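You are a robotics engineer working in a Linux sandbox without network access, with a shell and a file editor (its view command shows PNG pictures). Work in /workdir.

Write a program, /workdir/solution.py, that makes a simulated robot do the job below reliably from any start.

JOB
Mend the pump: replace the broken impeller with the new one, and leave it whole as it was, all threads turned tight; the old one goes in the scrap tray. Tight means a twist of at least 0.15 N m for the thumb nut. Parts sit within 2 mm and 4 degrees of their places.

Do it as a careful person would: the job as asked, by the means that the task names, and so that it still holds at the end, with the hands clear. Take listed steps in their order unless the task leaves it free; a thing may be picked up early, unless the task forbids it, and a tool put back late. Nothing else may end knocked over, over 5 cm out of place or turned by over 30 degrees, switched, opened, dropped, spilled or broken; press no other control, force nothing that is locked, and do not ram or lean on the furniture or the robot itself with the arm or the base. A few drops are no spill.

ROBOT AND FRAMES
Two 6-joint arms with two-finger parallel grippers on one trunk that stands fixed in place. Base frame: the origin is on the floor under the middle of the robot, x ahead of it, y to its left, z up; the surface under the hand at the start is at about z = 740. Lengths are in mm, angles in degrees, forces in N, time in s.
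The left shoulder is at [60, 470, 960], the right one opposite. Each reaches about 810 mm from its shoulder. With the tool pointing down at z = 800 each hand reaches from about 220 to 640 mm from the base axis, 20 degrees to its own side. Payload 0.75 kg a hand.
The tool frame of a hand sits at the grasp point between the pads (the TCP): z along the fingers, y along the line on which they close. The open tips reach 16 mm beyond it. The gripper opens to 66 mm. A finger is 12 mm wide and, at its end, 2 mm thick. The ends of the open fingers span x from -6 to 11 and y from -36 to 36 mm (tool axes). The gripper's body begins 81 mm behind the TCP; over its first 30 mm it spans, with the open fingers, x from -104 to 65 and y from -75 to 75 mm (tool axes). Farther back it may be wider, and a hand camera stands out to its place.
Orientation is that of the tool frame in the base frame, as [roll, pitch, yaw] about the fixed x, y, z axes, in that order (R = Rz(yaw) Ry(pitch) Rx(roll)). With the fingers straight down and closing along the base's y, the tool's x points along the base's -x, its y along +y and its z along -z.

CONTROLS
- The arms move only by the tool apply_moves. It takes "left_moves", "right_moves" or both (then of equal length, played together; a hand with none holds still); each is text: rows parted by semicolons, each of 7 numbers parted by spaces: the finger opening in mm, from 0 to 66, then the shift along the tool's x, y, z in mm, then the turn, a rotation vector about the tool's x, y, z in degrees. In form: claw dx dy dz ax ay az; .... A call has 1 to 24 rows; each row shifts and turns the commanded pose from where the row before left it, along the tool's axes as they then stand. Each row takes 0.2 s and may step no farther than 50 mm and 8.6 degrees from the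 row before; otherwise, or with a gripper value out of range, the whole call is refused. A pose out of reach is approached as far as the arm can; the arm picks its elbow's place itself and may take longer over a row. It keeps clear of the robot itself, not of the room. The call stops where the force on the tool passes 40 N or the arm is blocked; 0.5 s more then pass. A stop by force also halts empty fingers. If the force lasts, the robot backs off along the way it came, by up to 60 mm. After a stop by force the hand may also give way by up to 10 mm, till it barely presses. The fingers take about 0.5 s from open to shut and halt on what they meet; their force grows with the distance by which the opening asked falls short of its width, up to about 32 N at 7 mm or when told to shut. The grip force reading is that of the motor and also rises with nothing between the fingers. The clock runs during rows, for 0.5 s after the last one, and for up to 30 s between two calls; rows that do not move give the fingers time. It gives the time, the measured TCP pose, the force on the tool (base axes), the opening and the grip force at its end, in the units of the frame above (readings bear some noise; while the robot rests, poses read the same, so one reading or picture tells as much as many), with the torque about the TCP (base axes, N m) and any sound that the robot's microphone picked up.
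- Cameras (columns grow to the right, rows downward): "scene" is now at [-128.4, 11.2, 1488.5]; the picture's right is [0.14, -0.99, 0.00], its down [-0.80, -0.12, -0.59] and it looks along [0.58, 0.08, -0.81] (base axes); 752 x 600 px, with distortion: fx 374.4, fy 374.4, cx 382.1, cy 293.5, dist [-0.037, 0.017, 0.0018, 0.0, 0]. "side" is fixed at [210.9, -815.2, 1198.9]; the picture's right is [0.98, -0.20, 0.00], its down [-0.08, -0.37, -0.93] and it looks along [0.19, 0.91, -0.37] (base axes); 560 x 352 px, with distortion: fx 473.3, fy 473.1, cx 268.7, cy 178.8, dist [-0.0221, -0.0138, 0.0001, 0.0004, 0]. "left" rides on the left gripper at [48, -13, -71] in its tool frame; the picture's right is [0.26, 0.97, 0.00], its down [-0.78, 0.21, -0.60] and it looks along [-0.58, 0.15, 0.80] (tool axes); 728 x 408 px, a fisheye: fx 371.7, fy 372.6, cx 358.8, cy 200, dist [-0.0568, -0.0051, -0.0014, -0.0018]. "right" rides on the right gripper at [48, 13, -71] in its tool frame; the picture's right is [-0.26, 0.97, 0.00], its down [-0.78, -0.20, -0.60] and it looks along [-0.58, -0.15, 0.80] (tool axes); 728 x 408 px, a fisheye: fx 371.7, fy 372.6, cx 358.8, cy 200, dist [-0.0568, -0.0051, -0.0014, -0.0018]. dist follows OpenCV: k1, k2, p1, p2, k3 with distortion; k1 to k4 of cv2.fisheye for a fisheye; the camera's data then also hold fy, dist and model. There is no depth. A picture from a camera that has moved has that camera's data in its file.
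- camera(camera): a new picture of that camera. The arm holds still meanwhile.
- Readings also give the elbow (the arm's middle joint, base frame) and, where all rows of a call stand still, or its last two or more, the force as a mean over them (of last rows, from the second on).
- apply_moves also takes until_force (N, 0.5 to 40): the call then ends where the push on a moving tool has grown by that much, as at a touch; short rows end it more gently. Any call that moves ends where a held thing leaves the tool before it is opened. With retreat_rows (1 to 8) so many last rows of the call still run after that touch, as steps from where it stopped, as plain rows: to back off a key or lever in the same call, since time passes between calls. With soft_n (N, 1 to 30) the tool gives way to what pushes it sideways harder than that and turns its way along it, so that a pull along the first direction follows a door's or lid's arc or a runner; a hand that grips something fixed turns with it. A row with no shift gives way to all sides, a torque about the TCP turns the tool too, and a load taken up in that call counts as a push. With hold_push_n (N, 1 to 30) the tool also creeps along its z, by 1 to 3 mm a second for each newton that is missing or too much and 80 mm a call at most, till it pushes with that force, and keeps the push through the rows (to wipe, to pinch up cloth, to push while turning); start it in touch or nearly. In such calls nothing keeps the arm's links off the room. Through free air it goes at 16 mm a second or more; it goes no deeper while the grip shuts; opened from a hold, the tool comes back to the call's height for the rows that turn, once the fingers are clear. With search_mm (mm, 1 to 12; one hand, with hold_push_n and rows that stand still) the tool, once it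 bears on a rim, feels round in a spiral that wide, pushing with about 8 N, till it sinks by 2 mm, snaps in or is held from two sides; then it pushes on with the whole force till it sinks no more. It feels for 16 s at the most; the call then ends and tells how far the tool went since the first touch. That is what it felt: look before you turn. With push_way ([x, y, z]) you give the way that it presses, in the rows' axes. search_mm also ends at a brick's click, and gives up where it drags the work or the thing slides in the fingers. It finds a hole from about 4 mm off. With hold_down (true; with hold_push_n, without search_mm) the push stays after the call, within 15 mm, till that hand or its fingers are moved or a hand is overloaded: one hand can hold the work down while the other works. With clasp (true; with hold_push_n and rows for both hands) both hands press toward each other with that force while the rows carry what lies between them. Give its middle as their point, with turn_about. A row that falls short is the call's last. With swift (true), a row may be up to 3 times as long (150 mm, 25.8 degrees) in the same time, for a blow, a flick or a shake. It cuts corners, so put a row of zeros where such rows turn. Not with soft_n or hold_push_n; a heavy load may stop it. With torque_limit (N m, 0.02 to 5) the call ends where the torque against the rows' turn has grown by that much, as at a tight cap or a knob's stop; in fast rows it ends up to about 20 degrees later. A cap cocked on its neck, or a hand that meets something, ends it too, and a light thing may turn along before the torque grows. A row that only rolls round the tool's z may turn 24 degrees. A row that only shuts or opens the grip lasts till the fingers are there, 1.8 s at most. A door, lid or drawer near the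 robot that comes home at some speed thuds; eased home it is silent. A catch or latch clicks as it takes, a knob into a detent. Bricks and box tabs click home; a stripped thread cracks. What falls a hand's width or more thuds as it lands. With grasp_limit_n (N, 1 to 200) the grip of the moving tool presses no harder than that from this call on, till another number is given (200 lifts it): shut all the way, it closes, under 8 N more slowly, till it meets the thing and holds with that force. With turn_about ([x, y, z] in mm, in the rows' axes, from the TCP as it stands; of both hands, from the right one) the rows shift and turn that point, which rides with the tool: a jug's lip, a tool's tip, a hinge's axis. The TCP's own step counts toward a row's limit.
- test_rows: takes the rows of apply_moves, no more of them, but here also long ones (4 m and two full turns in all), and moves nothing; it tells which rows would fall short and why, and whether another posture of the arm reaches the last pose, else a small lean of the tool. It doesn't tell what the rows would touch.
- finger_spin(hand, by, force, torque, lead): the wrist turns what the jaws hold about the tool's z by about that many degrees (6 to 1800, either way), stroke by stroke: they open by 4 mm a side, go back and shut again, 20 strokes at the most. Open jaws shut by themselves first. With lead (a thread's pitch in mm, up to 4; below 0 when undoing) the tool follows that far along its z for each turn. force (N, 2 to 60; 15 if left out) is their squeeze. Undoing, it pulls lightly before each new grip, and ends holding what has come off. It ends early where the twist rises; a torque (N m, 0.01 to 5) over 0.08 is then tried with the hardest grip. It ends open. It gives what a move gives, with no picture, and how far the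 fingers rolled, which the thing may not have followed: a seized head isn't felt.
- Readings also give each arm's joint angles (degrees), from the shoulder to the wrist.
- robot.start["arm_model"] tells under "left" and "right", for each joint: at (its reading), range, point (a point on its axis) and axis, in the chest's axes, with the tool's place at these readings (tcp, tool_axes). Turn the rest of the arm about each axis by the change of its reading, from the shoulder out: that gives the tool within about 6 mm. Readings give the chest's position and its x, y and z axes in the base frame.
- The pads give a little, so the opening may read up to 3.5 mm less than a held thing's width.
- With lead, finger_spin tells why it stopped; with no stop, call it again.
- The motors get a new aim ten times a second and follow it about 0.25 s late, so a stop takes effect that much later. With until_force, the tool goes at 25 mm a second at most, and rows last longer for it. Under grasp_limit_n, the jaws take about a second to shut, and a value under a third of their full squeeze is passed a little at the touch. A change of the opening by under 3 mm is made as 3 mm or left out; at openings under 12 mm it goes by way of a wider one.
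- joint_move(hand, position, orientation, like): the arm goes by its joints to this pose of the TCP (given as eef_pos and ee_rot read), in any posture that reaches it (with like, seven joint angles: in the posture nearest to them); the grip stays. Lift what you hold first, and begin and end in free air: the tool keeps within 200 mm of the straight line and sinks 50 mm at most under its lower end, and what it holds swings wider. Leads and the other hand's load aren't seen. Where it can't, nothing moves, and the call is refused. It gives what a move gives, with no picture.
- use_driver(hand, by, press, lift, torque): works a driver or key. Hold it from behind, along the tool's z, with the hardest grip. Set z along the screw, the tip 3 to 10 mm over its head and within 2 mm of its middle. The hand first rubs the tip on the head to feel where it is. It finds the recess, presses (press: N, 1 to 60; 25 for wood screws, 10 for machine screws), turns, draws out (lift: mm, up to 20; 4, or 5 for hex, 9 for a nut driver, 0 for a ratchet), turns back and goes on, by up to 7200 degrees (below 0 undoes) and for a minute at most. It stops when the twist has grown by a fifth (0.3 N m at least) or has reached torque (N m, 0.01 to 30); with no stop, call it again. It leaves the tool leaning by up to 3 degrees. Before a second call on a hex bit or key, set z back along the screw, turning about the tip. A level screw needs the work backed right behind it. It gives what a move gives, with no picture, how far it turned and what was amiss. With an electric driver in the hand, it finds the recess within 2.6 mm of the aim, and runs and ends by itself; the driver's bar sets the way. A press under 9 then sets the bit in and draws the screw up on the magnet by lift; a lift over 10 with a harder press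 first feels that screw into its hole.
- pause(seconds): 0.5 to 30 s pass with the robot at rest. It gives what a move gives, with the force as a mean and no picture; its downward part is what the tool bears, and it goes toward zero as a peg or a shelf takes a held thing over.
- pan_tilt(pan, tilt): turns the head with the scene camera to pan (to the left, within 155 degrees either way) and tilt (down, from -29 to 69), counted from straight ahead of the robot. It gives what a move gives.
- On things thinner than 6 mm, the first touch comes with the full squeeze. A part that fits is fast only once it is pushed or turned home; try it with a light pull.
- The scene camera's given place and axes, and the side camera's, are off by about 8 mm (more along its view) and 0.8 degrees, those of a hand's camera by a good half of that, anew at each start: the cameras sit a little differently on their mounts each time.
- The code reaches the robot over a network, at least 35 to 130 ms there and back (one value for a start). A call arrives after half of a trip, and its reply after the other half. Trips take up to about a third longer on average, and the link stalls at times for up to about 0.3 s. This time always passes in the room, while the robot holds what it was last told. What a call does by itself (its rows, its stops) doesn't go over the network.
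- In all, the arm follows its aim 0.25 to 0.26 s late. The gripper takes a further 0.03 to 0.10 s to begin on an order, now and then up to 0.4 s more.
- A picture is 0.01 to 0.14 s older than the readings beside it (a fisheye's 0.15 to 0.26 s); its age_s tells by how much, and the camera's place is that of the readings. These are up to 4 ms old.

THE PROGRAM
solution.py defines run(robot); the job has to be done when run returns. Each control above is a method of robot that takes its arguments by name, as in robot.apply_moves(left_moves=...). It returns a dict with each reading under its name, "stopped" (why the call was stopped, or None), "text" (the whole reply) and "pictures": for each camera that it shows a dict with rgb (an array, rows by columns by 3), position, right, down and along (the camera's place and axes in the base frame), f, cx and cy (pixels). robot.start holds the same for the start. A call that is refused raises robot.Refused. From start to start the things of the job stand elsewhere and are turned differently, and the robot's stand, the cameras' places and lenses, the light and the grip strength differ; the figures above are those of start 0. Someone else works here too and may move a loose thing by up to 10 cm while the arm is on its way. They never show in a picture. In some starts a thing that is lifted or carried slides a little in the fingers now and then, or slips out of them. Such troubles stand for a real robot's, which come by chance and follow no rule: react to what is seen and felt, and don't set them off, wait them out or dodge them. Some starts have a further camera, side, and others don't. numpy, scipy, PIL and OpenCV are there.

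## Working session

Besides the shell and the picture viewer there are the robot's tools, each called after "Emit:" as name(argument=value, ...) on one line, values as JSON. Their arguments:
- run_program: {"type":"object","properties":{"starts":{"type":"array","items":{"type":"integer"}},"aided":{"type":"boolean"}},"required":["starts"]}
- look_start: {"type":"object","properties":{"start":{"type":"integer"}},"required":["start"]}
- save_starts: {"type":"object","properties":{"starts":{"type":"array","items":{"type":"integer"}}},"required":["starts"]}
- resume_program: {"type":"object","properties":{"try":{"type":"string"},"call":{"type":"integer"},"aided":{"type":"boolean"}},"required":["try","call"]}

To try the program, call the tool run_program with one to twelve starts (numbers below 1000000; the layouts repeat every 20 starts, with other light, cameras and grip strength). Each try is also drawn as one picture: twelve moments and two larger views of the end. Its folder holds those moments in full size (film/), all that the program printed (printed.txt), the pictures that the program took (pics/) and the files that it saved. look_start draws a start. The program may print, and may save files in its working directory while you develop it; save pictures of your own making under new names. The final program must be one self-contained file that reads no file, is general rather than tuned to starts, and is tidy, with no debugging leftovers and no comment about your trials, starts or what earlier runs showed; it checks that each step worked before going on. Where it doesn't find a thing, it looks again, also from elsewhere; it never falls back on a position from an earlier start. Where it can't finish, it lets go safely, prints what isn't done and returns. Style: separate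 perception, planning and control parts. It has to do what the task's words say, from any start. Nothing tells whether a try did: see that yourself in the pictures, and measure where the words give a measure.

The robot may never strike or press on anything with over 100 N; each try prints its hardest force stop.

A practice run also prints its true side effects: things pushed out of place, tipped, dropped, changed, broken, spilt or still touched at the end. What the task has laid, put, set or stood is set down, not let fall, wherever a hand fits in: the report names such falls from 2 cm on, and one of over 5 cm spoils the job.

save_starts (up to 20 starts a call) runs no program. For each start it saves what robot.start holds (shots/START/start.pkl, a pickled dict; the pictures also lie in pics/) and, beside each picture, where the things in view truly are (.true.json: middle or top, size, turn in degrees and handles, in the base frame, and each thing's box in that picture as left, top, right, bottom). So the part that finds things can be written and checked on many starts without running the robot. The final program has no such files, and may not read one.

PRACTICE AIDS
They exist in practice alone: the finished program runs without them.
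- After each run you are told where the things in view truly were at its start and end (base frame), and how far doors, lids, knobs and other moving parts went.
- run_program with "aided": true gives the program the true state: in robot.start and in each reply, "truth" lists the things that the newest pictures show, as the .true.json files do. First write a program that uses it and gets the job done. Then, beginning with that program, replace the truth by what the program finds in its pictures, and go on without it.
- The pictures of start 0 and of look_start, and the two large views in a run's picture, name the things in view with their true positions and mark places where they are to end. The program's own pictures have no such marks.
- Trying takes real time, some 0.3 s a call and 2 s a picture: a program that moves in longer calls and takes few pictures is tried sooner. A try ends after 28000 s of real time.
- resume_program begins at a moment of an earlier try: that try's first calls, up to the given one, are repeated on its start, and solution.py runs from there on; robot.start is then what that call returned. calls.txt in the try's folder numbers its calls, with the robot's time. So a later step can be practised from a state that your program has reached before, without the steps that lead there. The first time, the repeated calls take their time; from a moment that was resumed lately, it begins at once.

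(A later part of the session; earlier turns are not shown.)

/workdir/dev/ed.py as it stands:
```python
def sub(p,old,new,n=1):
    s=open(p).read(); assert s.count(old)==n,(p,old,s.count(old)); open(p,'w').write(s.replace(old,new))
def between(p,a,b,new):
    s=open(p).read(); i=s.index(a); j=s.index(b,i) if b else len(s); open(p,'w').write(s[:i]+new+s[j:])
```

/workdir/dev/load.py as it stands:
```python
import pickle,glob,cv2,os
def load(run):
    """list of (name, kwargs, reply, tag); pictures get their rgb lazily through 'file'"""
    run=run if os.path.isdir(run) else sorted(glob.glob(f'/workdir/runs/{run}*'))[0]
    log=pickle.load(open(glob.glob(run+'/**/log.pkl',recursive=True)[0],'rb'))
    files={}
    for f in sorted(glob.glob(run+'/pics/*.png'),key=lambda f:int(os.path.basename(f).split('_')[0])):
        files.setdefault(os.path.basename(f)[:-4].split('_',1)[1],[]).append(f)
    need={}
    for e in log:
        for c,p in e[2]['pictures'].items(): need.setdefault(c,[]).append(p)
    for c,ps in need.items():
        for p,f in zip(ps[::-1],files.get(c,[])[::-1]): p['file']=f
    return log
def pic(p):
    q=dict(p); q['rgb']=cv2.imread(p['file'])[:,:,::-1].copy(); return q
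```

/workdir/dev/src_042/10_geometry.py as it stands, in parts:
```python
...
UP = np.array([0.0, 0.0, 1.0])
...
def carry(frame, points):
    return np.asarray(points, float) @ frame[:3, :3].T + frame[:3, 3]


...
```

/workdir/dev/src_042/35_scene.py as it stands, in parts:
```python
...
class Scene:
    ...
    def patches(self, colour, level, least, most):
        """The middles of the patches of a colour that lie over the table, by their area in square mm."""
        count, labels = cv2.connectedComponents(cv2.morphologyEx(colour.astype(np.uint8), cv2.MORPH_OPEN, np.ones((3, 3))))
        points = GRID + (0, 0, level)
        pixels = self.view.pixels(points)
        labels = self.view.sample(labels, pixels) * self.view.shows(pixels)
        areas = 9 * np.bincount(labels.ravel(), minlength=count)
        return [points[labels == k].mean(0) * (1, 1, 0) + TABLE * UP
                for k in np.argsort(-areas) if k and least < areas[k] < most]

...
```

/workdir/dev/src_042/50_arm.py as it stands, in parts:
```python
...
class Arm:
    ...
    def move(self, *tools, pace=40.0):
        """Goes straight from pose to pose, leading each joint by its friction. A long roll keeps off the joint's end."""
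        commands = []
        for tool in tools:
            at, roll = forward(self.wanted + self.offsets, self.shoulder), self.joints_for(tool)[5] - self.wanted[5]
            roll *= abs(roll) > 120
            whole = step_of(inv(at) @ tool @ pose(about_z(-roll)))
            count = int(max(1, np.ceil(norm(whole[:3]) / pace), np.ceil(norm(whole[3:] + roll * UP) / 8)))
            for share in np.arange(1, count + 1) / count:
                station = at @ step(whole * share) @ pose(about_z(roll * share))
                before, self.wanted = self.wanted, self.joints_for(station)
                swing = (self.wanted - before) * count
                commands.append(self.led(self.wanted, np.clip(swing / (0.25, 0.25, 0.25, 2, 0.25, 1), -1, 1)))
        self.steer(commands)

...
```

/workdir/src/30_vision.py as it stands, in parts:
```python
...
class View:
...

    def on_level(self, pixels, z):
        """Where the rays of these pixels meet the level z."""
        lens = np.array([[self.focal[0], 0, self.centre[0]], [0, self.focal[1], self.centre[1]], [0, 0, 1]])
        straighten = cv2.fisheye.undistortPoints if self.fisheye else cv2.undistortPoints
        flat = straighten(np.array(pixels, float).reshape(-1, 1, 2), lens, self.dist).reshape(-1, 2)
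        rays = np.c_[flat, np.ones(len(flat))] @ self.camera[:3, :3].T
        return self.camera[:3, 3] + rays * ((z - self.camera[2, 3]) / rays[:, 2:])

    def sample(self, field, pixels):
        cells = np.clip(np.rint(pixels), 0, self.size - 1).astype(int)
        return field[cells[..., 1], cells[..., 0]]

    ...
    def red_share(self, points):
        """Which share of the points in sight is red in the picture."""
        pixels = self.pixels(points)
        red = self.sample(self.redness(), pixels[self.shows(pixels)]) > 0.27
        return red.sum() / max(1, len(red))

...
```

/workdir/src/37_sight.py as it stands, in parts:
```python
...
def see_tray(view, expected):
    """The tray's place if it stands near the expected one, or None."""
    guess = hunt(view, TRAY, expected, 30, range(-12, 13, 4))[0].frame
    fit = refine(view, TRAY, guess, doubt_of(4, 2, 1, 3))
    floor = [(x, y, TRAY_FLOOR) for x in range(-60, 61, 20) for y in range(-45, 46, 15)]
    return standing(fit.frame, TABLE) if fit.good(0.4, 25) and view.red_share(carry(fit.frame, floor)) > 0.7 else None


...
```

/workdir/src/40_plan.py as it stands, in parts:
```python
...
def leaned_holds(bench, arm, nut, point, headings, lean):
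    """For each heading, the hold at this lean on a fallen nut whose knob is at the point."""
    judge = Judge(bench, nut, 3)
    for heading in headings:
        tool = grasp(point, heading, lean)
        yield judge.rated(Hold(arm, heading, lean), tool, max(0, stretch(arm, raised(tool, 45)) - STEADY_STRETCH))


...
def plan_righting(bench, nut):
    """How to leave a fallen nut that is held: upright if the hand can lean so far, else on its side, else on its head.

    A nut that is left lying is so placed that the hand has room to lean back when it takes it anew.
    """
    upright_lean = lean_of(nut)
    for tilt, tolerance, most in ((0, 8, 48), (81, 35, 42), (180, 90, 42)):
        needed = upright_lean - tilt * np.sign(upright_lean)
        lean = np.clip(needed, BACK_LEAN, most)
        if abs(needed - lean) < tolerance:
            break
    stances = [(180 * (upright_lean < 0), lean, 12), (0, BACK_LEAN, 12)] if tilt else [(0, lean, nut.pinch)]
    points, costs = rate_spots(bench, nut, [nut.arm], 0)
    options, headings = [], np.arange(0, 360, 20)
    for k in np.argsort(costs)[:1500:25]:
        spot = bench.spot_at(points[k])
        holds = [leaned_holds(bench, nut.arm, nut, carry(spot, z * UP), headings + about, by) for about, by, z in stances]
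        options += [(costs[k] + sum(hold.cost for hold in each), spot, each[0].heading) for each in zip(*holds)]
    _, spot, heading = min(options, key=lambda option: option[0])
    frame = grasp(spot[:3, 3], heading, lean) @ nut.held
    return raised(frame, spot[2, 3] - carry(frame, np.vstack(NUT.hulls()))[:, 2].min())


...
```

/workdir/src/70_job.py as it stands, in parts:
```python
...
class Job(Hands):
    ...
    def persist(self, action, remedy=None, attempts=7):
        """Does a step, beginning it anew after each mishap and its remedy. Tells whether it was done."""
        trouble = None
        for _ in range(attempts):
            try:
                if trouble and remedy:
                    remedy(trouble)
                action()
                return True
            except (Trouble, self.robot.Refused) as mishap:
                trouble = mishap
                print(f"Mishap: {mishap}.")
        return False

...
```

```bash
cd /workdir && python3 - <<'E'
import sys; sys.path.insert(0,'dev')
from ed import *
sub('src/37_sight.py', "view.red_share(carry(fit.frame, floor)) > 0.7 else None", "view.red_share(carry(fit.frame, floor)) > 0.6 else None")
E
cat dev/mock.py; cat dev/b.sh; cat dev/build.py; cat dev/trace.py
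```

```text
"""Dry run with an ideal arm and mocked perception, to catch plain errors."""
import sys; sys.path.insert(0,'/workdir/dev')
exec(open('/workdir/dev/lib.py').read())
exec(open('/workdir/dev/trace.py').read())
s,t=shot(int(sys.argv[1]))
if len(sys.argv)>2: exec(open(sys.argv[2]).read()); s['truth']=[q for v in t.values() for q in v]
class Fake:
    class Refused(Exception): pass
    def __init__(f):
        f.start=s; f.r={k:v for k,v in s.items() if k!='pictures'}; f.r.update(stopped=None,text='',time=0)
        f.T={a:pose(Rotation.from_euler('xyz',s[a+'_ee_rot'],degrees=True).as_matrix(),s[a+'_eef_pos']) for a in('left','right')}
        f.M={a:inv(f.T[a])@View(s['pictures'][a]).camera for a in f.T}
    def rep(f,dt):
        for a,T in f.T.items(): f.r[a+'_eef_pos']=T[:3,3].copy(); f.r[a+'_ee_rot']=Rotation.from_matrix(T[:3,:3]).as_euler('xyz',degrees=True)
        f.r['time']+=dt; return dict(f.r)
    def apply_moves(f,**k):
        a='left' if 'left_moves' in k else 'right'; rows=np.array([[float(x) for x in r.split()] for r in k[a+'_moves'].split(';')])
        for r in rows:
            assert norm(r[1:4])<=50 and (norm(r[4:])<=8.6 or abs(r[6])<=24)
            if not ('until_force' in k or _T.stuck): f.T[a]=f.T[a]@step(r[1:])
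        _T.stuck=max(0,_T.stuck-1) if 'until_force' not in k else 2
        f.r[a+'_finger_gap']=rows[-1][0] or _T.width; f.r[a+'_torque']=f.T[a][:3,2]*(0.4 if rows[-1][0]==0 else .1)
        sh=np.array([60,470 if a=='left' else -470,960.]); j=backward(f.T[a],sh); d=norm(carry(f.T[a],(0,0,-HAND))-sh)
        if d>596 or j[4]<12 or abs(j[5])>172: say('LIMIT',d,j)
        return f.rep(.5+.2*len(rows))
    def joint_move(f,hand,position,orientation,like): f.T[hand]=pose(Rotation.from_euler('xyz',orientation,degrees=True).as_matrix(),position); return f.rep(.9)
    def pause(f,seconds): return f.rep(seconds)
    def pan_tilt(f,**k): return f.rep(1)
    def camera(f,camera):
        p=dict(s['pictures'][camera])
        if camera!='scene': C=f.T[camera]@f.M[camera]; p.update(position=C[:3,3],right=C[:3,0],down=C[:3,1],along=C[:3,2])
        return {'pictures':{camera:p}}
_T.stuck=0; _T.width=23; Arm.FRICTION=Arm.FRICTION*0; Arm.TRIM=Arm.TRIM*0
ok=lambda F:Fit(F,.9,100,np.eye(6)*.1)
has_colour=lambda v,p,f:True; see_pump=lambda v,sh,e:ok(e); see_standing=lambda v,p,e,r:ok(e); see_held=lambda v,p,t:ok(t@p.held); find_fingers=lambda v,t,g:ok(t)
see_seated=lambda v,p,sh,e:ok(raised(e,p.rise)); locate=lambda v,sh,e,d,*a:ok(e); Eyes.sight_tray=lambda j,a:True
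_take=Hands.take
def take(j,p,h):
    _T.width=p.width; r=_take(j,p,h); return r
Hands.take=take
_st=Hands.strokes
def st(j,n): _T.width=23; return _st(j,n)
Hands.strokes=st
Hands.height_of=lambda j,p: max(p.rest,(inv(j.bench.pump)@p.arm.tool@p.held)[2,3])
if 'scrap tray' not in t: Scene.tray=lambda s:upright(540,-260,TABLE,-90)
run(Fake(),'/tmp/mock%s.txt'%sys.argv[1],False); print(_T.robot.now,len(_T.robot.log),sum(e[0]=='camera' for e in _T.robot.log))
#!/bin/bash
cd /workdir; python3 dev/build.py dev/trace.py && python3 -m py_compile solution.py
import sys,glob
s=''.join(open(f).read() for f in sorted(glob.glob('/workdir/src/*.py')))
for f in sys.argv[1:]: s+='\n\n'+open(f).read()
open('/workdir/solution.py','w').write(s.rstrip('\n')+'\n')
import pickle as _pk, traceback as _tb, time as _time, types as _types
np.set_printoptions(precision=1, suppress=True, linewidth=200)
_T = _types.SimpleNamespace(out=None, robot=None, depth=0, fits=[], job=None, hook=None)
def say(*a):
    r = _T.robot
    print('%4d %4.0f' % (len(r.log) - 1, r.now), ' ' * _T.depth, *[('%.2f' % x if isinstance(x, float) else x) for x in a], file=_T.out, flush=True)
class _Log:
    def __init__(s, robot):
        s._r = robot; s.start = robot.start; s.Refused = robot.Refused; s.now = 0; s.truth = robot.start.get('truth', [])
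        s.log = [('start', {}, s._slim(robot.start), None)]
    def _slim(s, r):
        o = {k: v for k, v in r.items() if k != 'pictures'}
        o['pictures'] = {c: {k: v for k, v in p.items() if k != 'rgb'} for c, p in r.get('pictures', {}).items()}
        return o
    def __getattr__(s, name):
        f = getattr(s._r, name)
        def g(**kw):
            try: r = f(**kw)
            except s.Refused as e:
                s.log.append((name, kw, {'refused': str(e), 'pictures': {}}, None)); say('REFUSED', e); raise
            s.log.append((name, kw, s._slim(r), None)); s.now = r.get('time', s.now)
            if name == 'camera': s.truth = r.get('truth', [])
            odd = [l for l in r.get('text', '').split('\n') if 'heard' in l or 'out of reach' in l]
            if r.get('stopped') or odd: say('!!', str(r.get('stopped'))[:70], *[o[:90] for o in odd])
            return r
        return g
def _true(name, near=None):
    c = [t for t in _T.robot.truth if t['name'].endswith(name) and 'centre' in t]
    if not c: return ''
    t = min(c, key=lambda t: norm(np.array(t['centre'])[:2] - near[:2, 3]) if near is not None else 0)
    return 'true %s y%.0f t%.0f' % ([round(x) for x in t['centre']], t['yaw'], t.get('tilt', 0))
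def _f(F): return 'None' if F is None else '(%.1f %.1f %.1f y%.1f t%.1f)' % (*F[:3, 3], bearing(F[:, 0]), tilt_of(F))
def _wrap(owner, name, before=None, after=None):
    get, put = (owner.__getitem__, owner.__setitem__) if isinstance(owner, dict) else (lambda n: getattr(owner, n), lambda n, v: setattr(owner, n, v))
    f = get(name)
    def g(*a, **k):
        if before: say(name, *before(*a, **k)); _T.depth += 1
        n = len(_T.robot.log)
        try: r = f(*a, **k)
        finally:
            if before: _T.depth -= 1
        _T.calls = len(_T.robot.log) - n
        if after: say(name + '>', *after(r, *a, **k))
        return r
    put(name, g)
def _fit(tag):
    def after(r, view, shape, expected, *a):
        if isinstance(shape, Part):
            expected = expected @ shape.held if tag == 'held' else expected; name = shape.name; shape = shape.shape
        else: name = 'motor'
        if _T.hook: _T.hook(tag, view, shape, expected, r)
        return '%.2f/%d' % (r.share, r.count), 'd', step_of(inv(expected) @ r.frame), _f(r.frame), _true(name, r.frame)
    return after
def _hold(h): return '%s h%.0f l%.0f c%.1f r%.1f' % (h.arm.side, h.heading, h.lean, h.cost, h.risk)
def _arm(a): return 'p', carry(a.tool, PINCH), 'F', np.array(a.reply[a.side + '_force']), 'tw %.2f gap %.1f' % (a.twist, a.gap)
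def instrument():
    G = globals()
    _wrap(G, 'see_pump', after=_fit('pump')); _wrap(G, 'see_held', after=_fit('held')); _wrap(G, 'see_standing', after=_fit('standing'))
    _wrap(G, 'find_fingers', after=lambda r, v, t, g: ('%.2f/%d' % (r.share, r.count), step_of(inv(t) @ r.frame)))
    _wrap(G, 'plan_sweep', after=lambda r, *a: (np.array(r),))
    _wrap(Calibration, 'forget_pump', after=lambda *a: ())
    _wrap(Arm, 'settle', after=lambda r, a, t, point=PINCH, *x, **k: ('n%d' % (_T.calls // 3), carry(a.tool, point) - carry(t, point), 'reach %.0f' % stretch(a, t)))
    _wrap(Arm, 'grip', after=lambda r, a, *x, **k: _arm(a))
    _wrap(Eyes, 'survey', after=lambda r, j: ('pump', _f(j.bench.pump), 'board', _f(j.bench.board), _true('board'), 'tray', _f(j.bench.tray), _true('tray')))
    _wrap(Eyes, 'calibrate', lambda j, a: (a.side,), lambda r, j, a: (a.offsets, _f(j.bench.pump)))
    _wrap(Eyes, 'align_head', after=lambda r, j: (j.slip,))
    _wrap(Eyes, 'sight_mounted', after=lambda r, j, a, p: (p.name, r[1], _true(p.name, r[0])))
    _wrap(Eyes, 'sight_tray', after=lambda r, j, a: (r, _f(j.bench.tray), _true('tray')))
    for n in ('search','find_lost'): _wrap(Eyes, n, lambda j, p: (p.name,))
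    _wrap(Eyes, 'find_pump', lambda j: (), lambda r, j: (_f(j.bench.pump), _true('motor')))
    _wrap(Eyes, 'sight_loose', after=lambda r, j, a, p, e, rad: (r, p.name, 'at', _f(e), '->', _f(p.frame), _true(p.name, e)))
    _wrap(Hands, 'take', lambda j, p, h: (p.name, _hold(h)), lambda r, j, p, h: (r, *_arm(h.arm)))
    _wrap(Hands, 'set_down', lambda j, p, s, **k: (p.name, _f(s)))
    _wrap(Hands, 'let_go', lambda j, p: _arm(p.arm))
    _wrap(Hands, 'dock', lambda j, p: (p.name, 'lean %.0f' % lean_of(p)))
    _wrap(Hands, 'sight_both', after=lambda r, j, p: (step_of(inv(p.hover) @ r[1]),))
    _wrap(Hands, 'height_of', after=lambda r, j, p: (r, *_arm(p.arm)))
    _wrap(Hands, 'press_home', lambda j, p: ()); _wrap(Arm, 'press', after=lambda r, a, f: (r, *_arm(a)))
    _wrap(Hands, 'stroke', after=lambda r, j, n, a, s, ang, *k: ('%.0f undone %.0f' % (ang, n.undone), *_arm(a)))
    _wrap(Hands, 'try_twist', after=lambda r, j, n, a, m: (float(r), *_arm(a)))
    _wrap(Job, 'recover', lambda j, t: ('*****', t))
    for n in ('remove', 'mount'): _wrap(Job, n, lambda j, p: ('=====', p.name))
    _wrap(Job, 'scrap', lambda j: ('=====',))
_run = run
def run(robot, out='dev.txt', dump=True):
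    _T.out = open(out, 'w'); _T.robot = w = _Log(robot); instrument()
    try:
        _run(w)
        r = w.camera(camera='scene'); say('END', *[(t['name'], t['centre'], t['yaw'], t.get('tilt')) for t in w.truth if 'centre' in t and any(x in t['name'] for x in ('pump m', 'pump c', 'nut', 'imp', 'tray'))])
    except Exception:
        print(_tb.format_exc()[-600:]); say(_tb.format_exc())
    finally:
        if dump: _pk.dump(w.log, open('log.pkl', 'wb'))
```

```bash
cd /workdir && dev/b.sh && (timeout 280 python3 dev/mock.py 2 2>&1 | tail -5 & timeout 280 python3 dev/mock.py 7 2>&1 | tail -5; wait); grep -c LIMIT /tmp/mock2.txt /tmp/mock7.txt; head -c 1500 dev/lib.py
```

```text
Done: put the cover on.
Done: screw thumb nut 1 tight.
Done: screw thumb nut 2 tight.
Done: screw thumb nut 3 tight.
1052.9999999999934 920 95
Done: put the cover on.
Done: screw thumb nut 1 tight.
Done: screw thumb nut 2 tight.
Done: screw thumb nut 3 tight.
1126.0999999999972 1024 90
/tmp/mock2.txt:0
/tmp/mock7.txt:0
import glob,pickle,json,sys,os
sys.path.insert(0,'/workdir/dev')
exec(''.join(open(f).read() for f in sorted(glob.glob('/workdir/src/*.py'))))
from load import *
np.set_printoptions(precision=2, suppress=True, linewidth=200)
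def shot(n):
    s=pickle.load(open(f'/workdir/shots/{n}/start.pkl','rb')); t={}
    for f in glob.glob(f'/workdir/shots/{n}/pics/*.true.json'):
        for q in json.load(open(f))['things']:
            if 'centre' in q and not any(o['centre']==q['centre'] for o in t.get(q['name'],[])): t.setdefault(q['name'],[]).append(q)
    return s,t
def overlay(view, items, sc=2):
    im = cv2.resize(view.rgb[:, :, ::-1], None, fx=sc, fy=sc, interpolation=cv2.INTER_CUBIC)
    for k, (shape, frame) in enumerate(items):
        P, px, n = view.outline(shape, frame)
        for p in px[view.shows(px)]:
            q = (p + .5) * sc - .5
            cv2.circle(im, (int(q[0] * 16), int(q[1] * 16)), 16, [(0, 255, 0), (255, 255, 0), (0, 255, 255)][k % 3], -1, cv2.LINE_AA, 4)
    return im
def fits_of(run):
    return pickle.load(open(sorted(glob.glob('/workdir/runs/'+run))[0]+'/fits.pkl','rb'))
def view_of(f):
    v=View(pic(f['pic'])); v.camera=f['camera'].copy(); v.blind=cv2.imdecode(f['blind'],0); sh=Shape(); vars(sh).update(f['shape']); sh.barrels=[b if len(b)==3 else (b[2],np.array([(b[0],b[1],b[3]),(b[0],b[1],b[4])],float),b[5]) for b in sh.barrels]; return v,sh
def crop(v,im,F,w=130,h=110,sc=2):
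    c=(v.pixels(carry(F,(0,0,12)))*sc).astype(int); im=cv2.copyMakeBord
```

```bash
cd /workdir && python3 dev/build.py && awk 'length>120{print FILENAME": "FNR": "length}' src/*.py; python3 -m pyflakes solution.py 2>&1 | head; python3 - <<'E'
import ast,re,collections
s=open('/workdir/solution.py').read(); t=ast.parse(s)
names=collections.Counter(re.findall(r'[A-Za-z_][A-Za-z_0-9]*',s))
defs=set()
for n in ast.walk(t):
    if isinstance(n,(ast.FunctionDef,ast.ClassDef)): defs.add(n.name)
    if isinstance(n,ast.Name) and isinstance(n.ctx,ast.Store): defs.add(n.id)
    if isinstance(n,ast.Attribute) and isinstance(n.ctx,ast.Store): defs.add(n.attr)
print([d for d in defs if names[d]<2])
for n in ast.walk(t):
    if isinstance(n,ast.FunctionDef):
        loads={x.id for x in ast.walk(n) if isinstance(x,ast.Name) and isinstance(x.ctx,ast.Load)}
        stores={x.id for x in ast.walk(n) if isinstance(x,ast.Name) and isinstance(x.ctx,ast.Store)}|{a.arg for a in n.args.args+n.args.kwonlyargs}
        u=stores-loads-{'_','self'}
        if u: print(n.name,u)
E
cat dev/e17.py | head -120
```

```text
src/35_scene.py: 28: 123
src/40_plan.py: 388: 122
src/50_arm.py: 105: 121
python3.13: No module named pyflakes
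['on_level']
LAYOUTS={0: (335, 4), 1: (314, 7), 2: (468, -80), 3: (418, -97), 4: (424, -44), 5: (489, -101), 6: (369, 68), 7: (425, -45), 8: (331, -42), 9: (387, -74), 10: (453, 27), 11: (550, -130), 12: (414, -94), 13: (422, 57), 14: (431, 67), 15: (441, 19), 16: (414, -89), 17: (356, -40), 18: (386, 67), 19: (330, 19)}
def layout(robot):
    p=[t['centre'] for t in robot.start['truth'] if t['name']=='pump motor'][0]
    return min(LAYOUTS,key=lambda n:norm(np.array(LAYOUTS[n])-p[:2]))
def census(j,tag):
    next(j.scenes()); say('##',tag,*[(t['name'][:8],[round(x) for x in t['centre']],round(t.get('tilt',0))) for t in _T.robot.truth if 'centre' in t and any(x in t['name'] for x in ('pump m','pump c','nut','imp'))])
def slip(arm,part,v=(0,0,0)):
    say('## SLIP',part.name,_f(arm.tool@part.held))
    v=arm.aim[:3,:3].T@np.array(v,float); arm.play([(0,*v,0,0,0),(part.opening,*v,0,0,0),(part.opening,*v,0,0,0),(part.opening,0,0,0,0,0,0),(part.opening,0,0,0,0,0,0),(0,0,0,0,0,0,0),(0,0,0,0,0,0,0),(0,0,0,0,0,0,0)],may_stop=True); arm.wanted=arm.joints
    raise Trouble('the held thing left the tool')
def arm_drop(j,part,how,rnd):
    """Arms a one-shot mishap."""
    b=j.bench
    if how in('transit','lift'):
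        def travel(arm,goal):
            if b.load_of(arm) is not part: return Eyes.travel(j,arm,goal)
            del j.travel
            if how=='transit':
                mid=arm.tool.copy(); s=rnd.uniform(.45,.9); mid[:2,3]+=s*(goal-mid)[:2,3]; mid[2,3]=max(mid[2,3],b.top()+22+part.pinch+12); Eyes.travel(j,arm,mid)
                slip(arm,part,polar(8,bearing(goal[:3,3]-mid[:3,3])))
            slip(arm,part)
        j.travel=travel
    if how=='hover':
        def lower(p,goal):
            del j.lower; slip(p.arm,p)
        j.lower=lower
def tip(j,nut,rnd,head=False):
    """Leaves the parked nut lying somewhere near, as if someone had moved it."""
    b=j.bench; belief=nut.frame.copy(); arm=j.nearest_arm(nut.frame)
    def lay(lean):
        pts,costs=rate_spots(b,nut,[arm],20); d=norm(pts[:,:2]-belief[:2,3],axis=1); costs=costs+np.abs(d-rnd.uniform(40,90))*.2+rnd.uniform(0,1,len(d)); spot=b.spot_at(pts[costs.argmin()])
        h=min(leaned_holds(b,arm,nut,carry(spot,14*UP),np.arange(0,360,15),lean),key=lambda h:h.cost+rnd.uniform(0,2))
        F=grasp(spot[:3,3],h.heading,lean)@nut.held; F=raised(F,spot[2,3]-carry(F,np.vstack(NUT.hulls()))[:,2].min()); j.set_down(nut,F,any_yaw=False)
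    j.visit(arm,nut,nut.frame); j.take(nut,plan_hold(b,arm,nut,nut.frame,15)); lay(-28)
    if head and nut.fallen:
        knob=bearing(nut.frame[:,2]); p=nut.grip_point(nut.frame)
        h=min([h for a in j.arms for h in list(leaned_holds(b,a,nut,p,[knob],36))+list(leaned_holds(b,a,nut,p,[knob+180],-30))],key=lambda h:h.cost)
        if h.cost<12: arm=h.arm; j.take(nut,h); lay(-30 if h.lean>0 else 40)
    census(j,'tipped'); nut.frame=belief
def fake(F,rnd,far=80): 
    return shift(*polar(far,rnd.uniform(0,360)))@F@pose(about_z(rnd.uniform(-25,25)))
def fake_part(j,part,rnd):
    b=j.bench
    for _ in range(200):
        F=fake(part.frame,rnd); F[2,3]=b.level(F[:3,3])
        if b.crowding(part,F[None,:3,3],[])[0]<(3 if part is not b.cover else 25) and norm(F[:2,3])>290: say('## FAKE',part.name,_f(part.frame),'->',_f(F)); part.frame=F; return
def do(j,tag,action):
    t=_T.robot.now; say('## BEGIN',tag); ok=j.persist(action,j.recover); say('## RESULT',tag,ok,'%.0f s'%(_T.robot.now-t)); print('##',tag,ok)
    vars(j).pop('travel',None); vars(j).pop('lower',None)
    return ok
def e_nuts(j,rnd,k):
    b=j.bench; nut=b.nuts[k]; j.screw_tight=lambda n:j.sight_mounted(*(j.handiest(n).arm,n)) if not j.reach_over(n,j.handiest(n)) else None
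    trials=['transit','side','head','lift','hover','transit2']; trials=[trials[i] for i in rnd.permutation(6)]
    for how in trials:
        if _T.robot.now>1500: return
        if how in('transit','lift'): arm_drop(j,nut,how,rnd)
        if not do(j,'remove '+how,partial(j.remove,nut)): return
        if how in('side','head'): 
            try: tip(j,nut,rnd,how=='head')
            except Trouble as t: say('## TIP FAILED',t); j.recover(t)
        if how=='hover': arm_drop(j,nut,how,rnd)
        if how=='transit2': arm_drop(j,nut,'transit',rnd)
        if not do(j,'mount '+how,partial(j.mount,nut)): return
        nut.undone=THREAD+60
def e_rest(j,rnd,v):
    b=j.bench
    for k,n in enumerate(b.nuts):
        if k==2 and v==0: b.pump=fake(b.pump,rnd); say('## FAKE pump')
        if not do(j,'nut',partial(j.remove,n)): return
    arm_drop(j,b.cover,('transit','lift','none')[v],rnd)
    if not do(j,'cover off',partial(j.remove,b.cover)): return
    if v==1: b.pump=fake(b.pump,rnd); say('## FAKE pump')
    arm_drop(j,b.old,('lift','transit','none')[v],rnd)
    if v==2:
        def sight_tray(arm):
            del j.sight_tray; b.tray=fake(b.tray,rnd,70); say('## FAKE tray'); j.travel(arm,within_reach(arm,viewpoint(arm,carry(b.tray,15*UP),150))); return j.sight_tray(arm)
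        j.sight_tray=sight_tray
    if not do(j,'scrap',j.scrap): return
    arm_drop(j,b.new,('hover','transit','transit')[v],rnd)
    if not do(j,'new',partial(j.mount,b.new)): return
    if v==2:
        def dock(p):
            del j.dock; b.pump=fake(b.pump,rnd); say('## FAKE pump'); j.dock(p)
        j.dock=dock
    if v!=1: fake_part(j,b.cover,rnd)
    else: arm_drop(j,b.cover,'hover',rnd)
    if not do(j,'cover on',partial(j.mount,b.cover)): return
    fake_part(j,b.nuts[1],rnd); do(j,'nut on',partial(j.mount,b.nuts[1]))
def _run(robot):
    n=layout(robot); j=Job(robot); rnd=np.random.default_rng(n+100); do(j,'prepare',j.prepare)
    rest={0:0,1:1,19:2,18:0,9:1,8:2}
    if n in rest: e_rest(j,rnd,rest[n])
    else: e_nuts(j,rnd,{6:1,13:1,14:1,15:1,10:1}.get(n,2))
    j.persist(j.withdraw); census(j,'end')
```

```bash
cd /workdir && grep -n "on_level" dev/*.py | cut -c1-80; python3 - <<'E'
import sys; sys.path.insert(0,'dev')
from ed import *
s=open('src/30_vision.py').read()
a=s.index('    def on_level'); b=s.index('    def sample')
open('src/30_vision.py','w').write(s[:a]+s[b:])
sub('src/35_scene.py', """        count, labels = cv2.connectedComponents(cv2.morphologyEx(colour.astype(np.uint8), cv2.MORPH_OPEN, np.ones((3, 3))))
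""", """        count, labels = cv2.connectedComponents(cv2.morphologyEx(np.uint8(colour), cv2.MORPH_OPEN, np.ones((3, 3))))
""")
sub('src/40_plan.py', """        holds = [leaned_holds(bench, nut.arm, nut, carry(spot, z * UP), headings + about, by) for about, by, z in stances]
""", """        holds = [leaned_holds(bench, nut.arm, nut, carry(spot, z * UP), headings + about, by)
                 for about, by, z in stances]
""")
sub('src/50_arm.py', '''"""Goes straight from pose to pose, leading each joint by its friction. A long roll keeps off the joint's end."""''',
 '''"""Goes straight from pose to pose, leading each joint by its friction. Long rolls keep off the stops."""''')
E
awk 'length>120{print FILENAME": "FNR": "length}' src/*.py; tail -c 300 src/70_job.py | xxd | tail -2; for f in src/*.py; do echo -n "$f "; tail -c 3 $f | xxd -p; done
```

```text
src/10_geometry.py src/20_shapes.py src/30_vision.py src/35_scene.py src/37_sight.py src/40_plan.py src/50_arm.py src/60_skills.py src/70_job.py bash: xxd: command not found
bash: xxd: command not found
bash: xxd: command not found
bash: xxd: command not found
bash: xxd: command not found
bash: xxd: command not found
bash: xxd: command not found
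bash: xxd: command not found
bash: xxd: command not found
bash: xxd: command not found
```

```bash
cd /workdir && python3 - <<'E'
import sys; sys.path.insert(0,'dev')
from ed import *
sub('src/70_job.py', "except (Trouble, self.robot.Refused) as mishap:", "except (Trouble, self.robot.Refused, np.linalg.LinAlgError) as mishap:")
E
dev/b.sh && (timeout 400 python3 dev/mock.py 3 dev/e17.py 2>&1 | tail -8 & timeout 400 python3 dev/mock.py 0 dev/e17.py 2>&1 | tail -8; wait)
```

```text
Mishap: the held thing left the tool.
## remove lift True
## mount lift True
## remove head True
## mount head True
## remove side True
## mount side True
663.6999999999973 730 118
## cover off True
Mishap: the held thing left the tool.
## scrap True
Mishap: the held thing left the tool.
## new True
## cover on True
## nut on True
847.4999999999958 775 99
```

```bash
cd /workdir && dev/b.sh && rm -rf dev/src_043 && cp -r src dev/src_043 && tail -3 solution.py
```

```text
        print(_tb.format_exc()[-600:]); say(_tb.format_exc())
    finally:
        if dump: _pk.dump(w.log, open('log.pkl', 'wb'))
```

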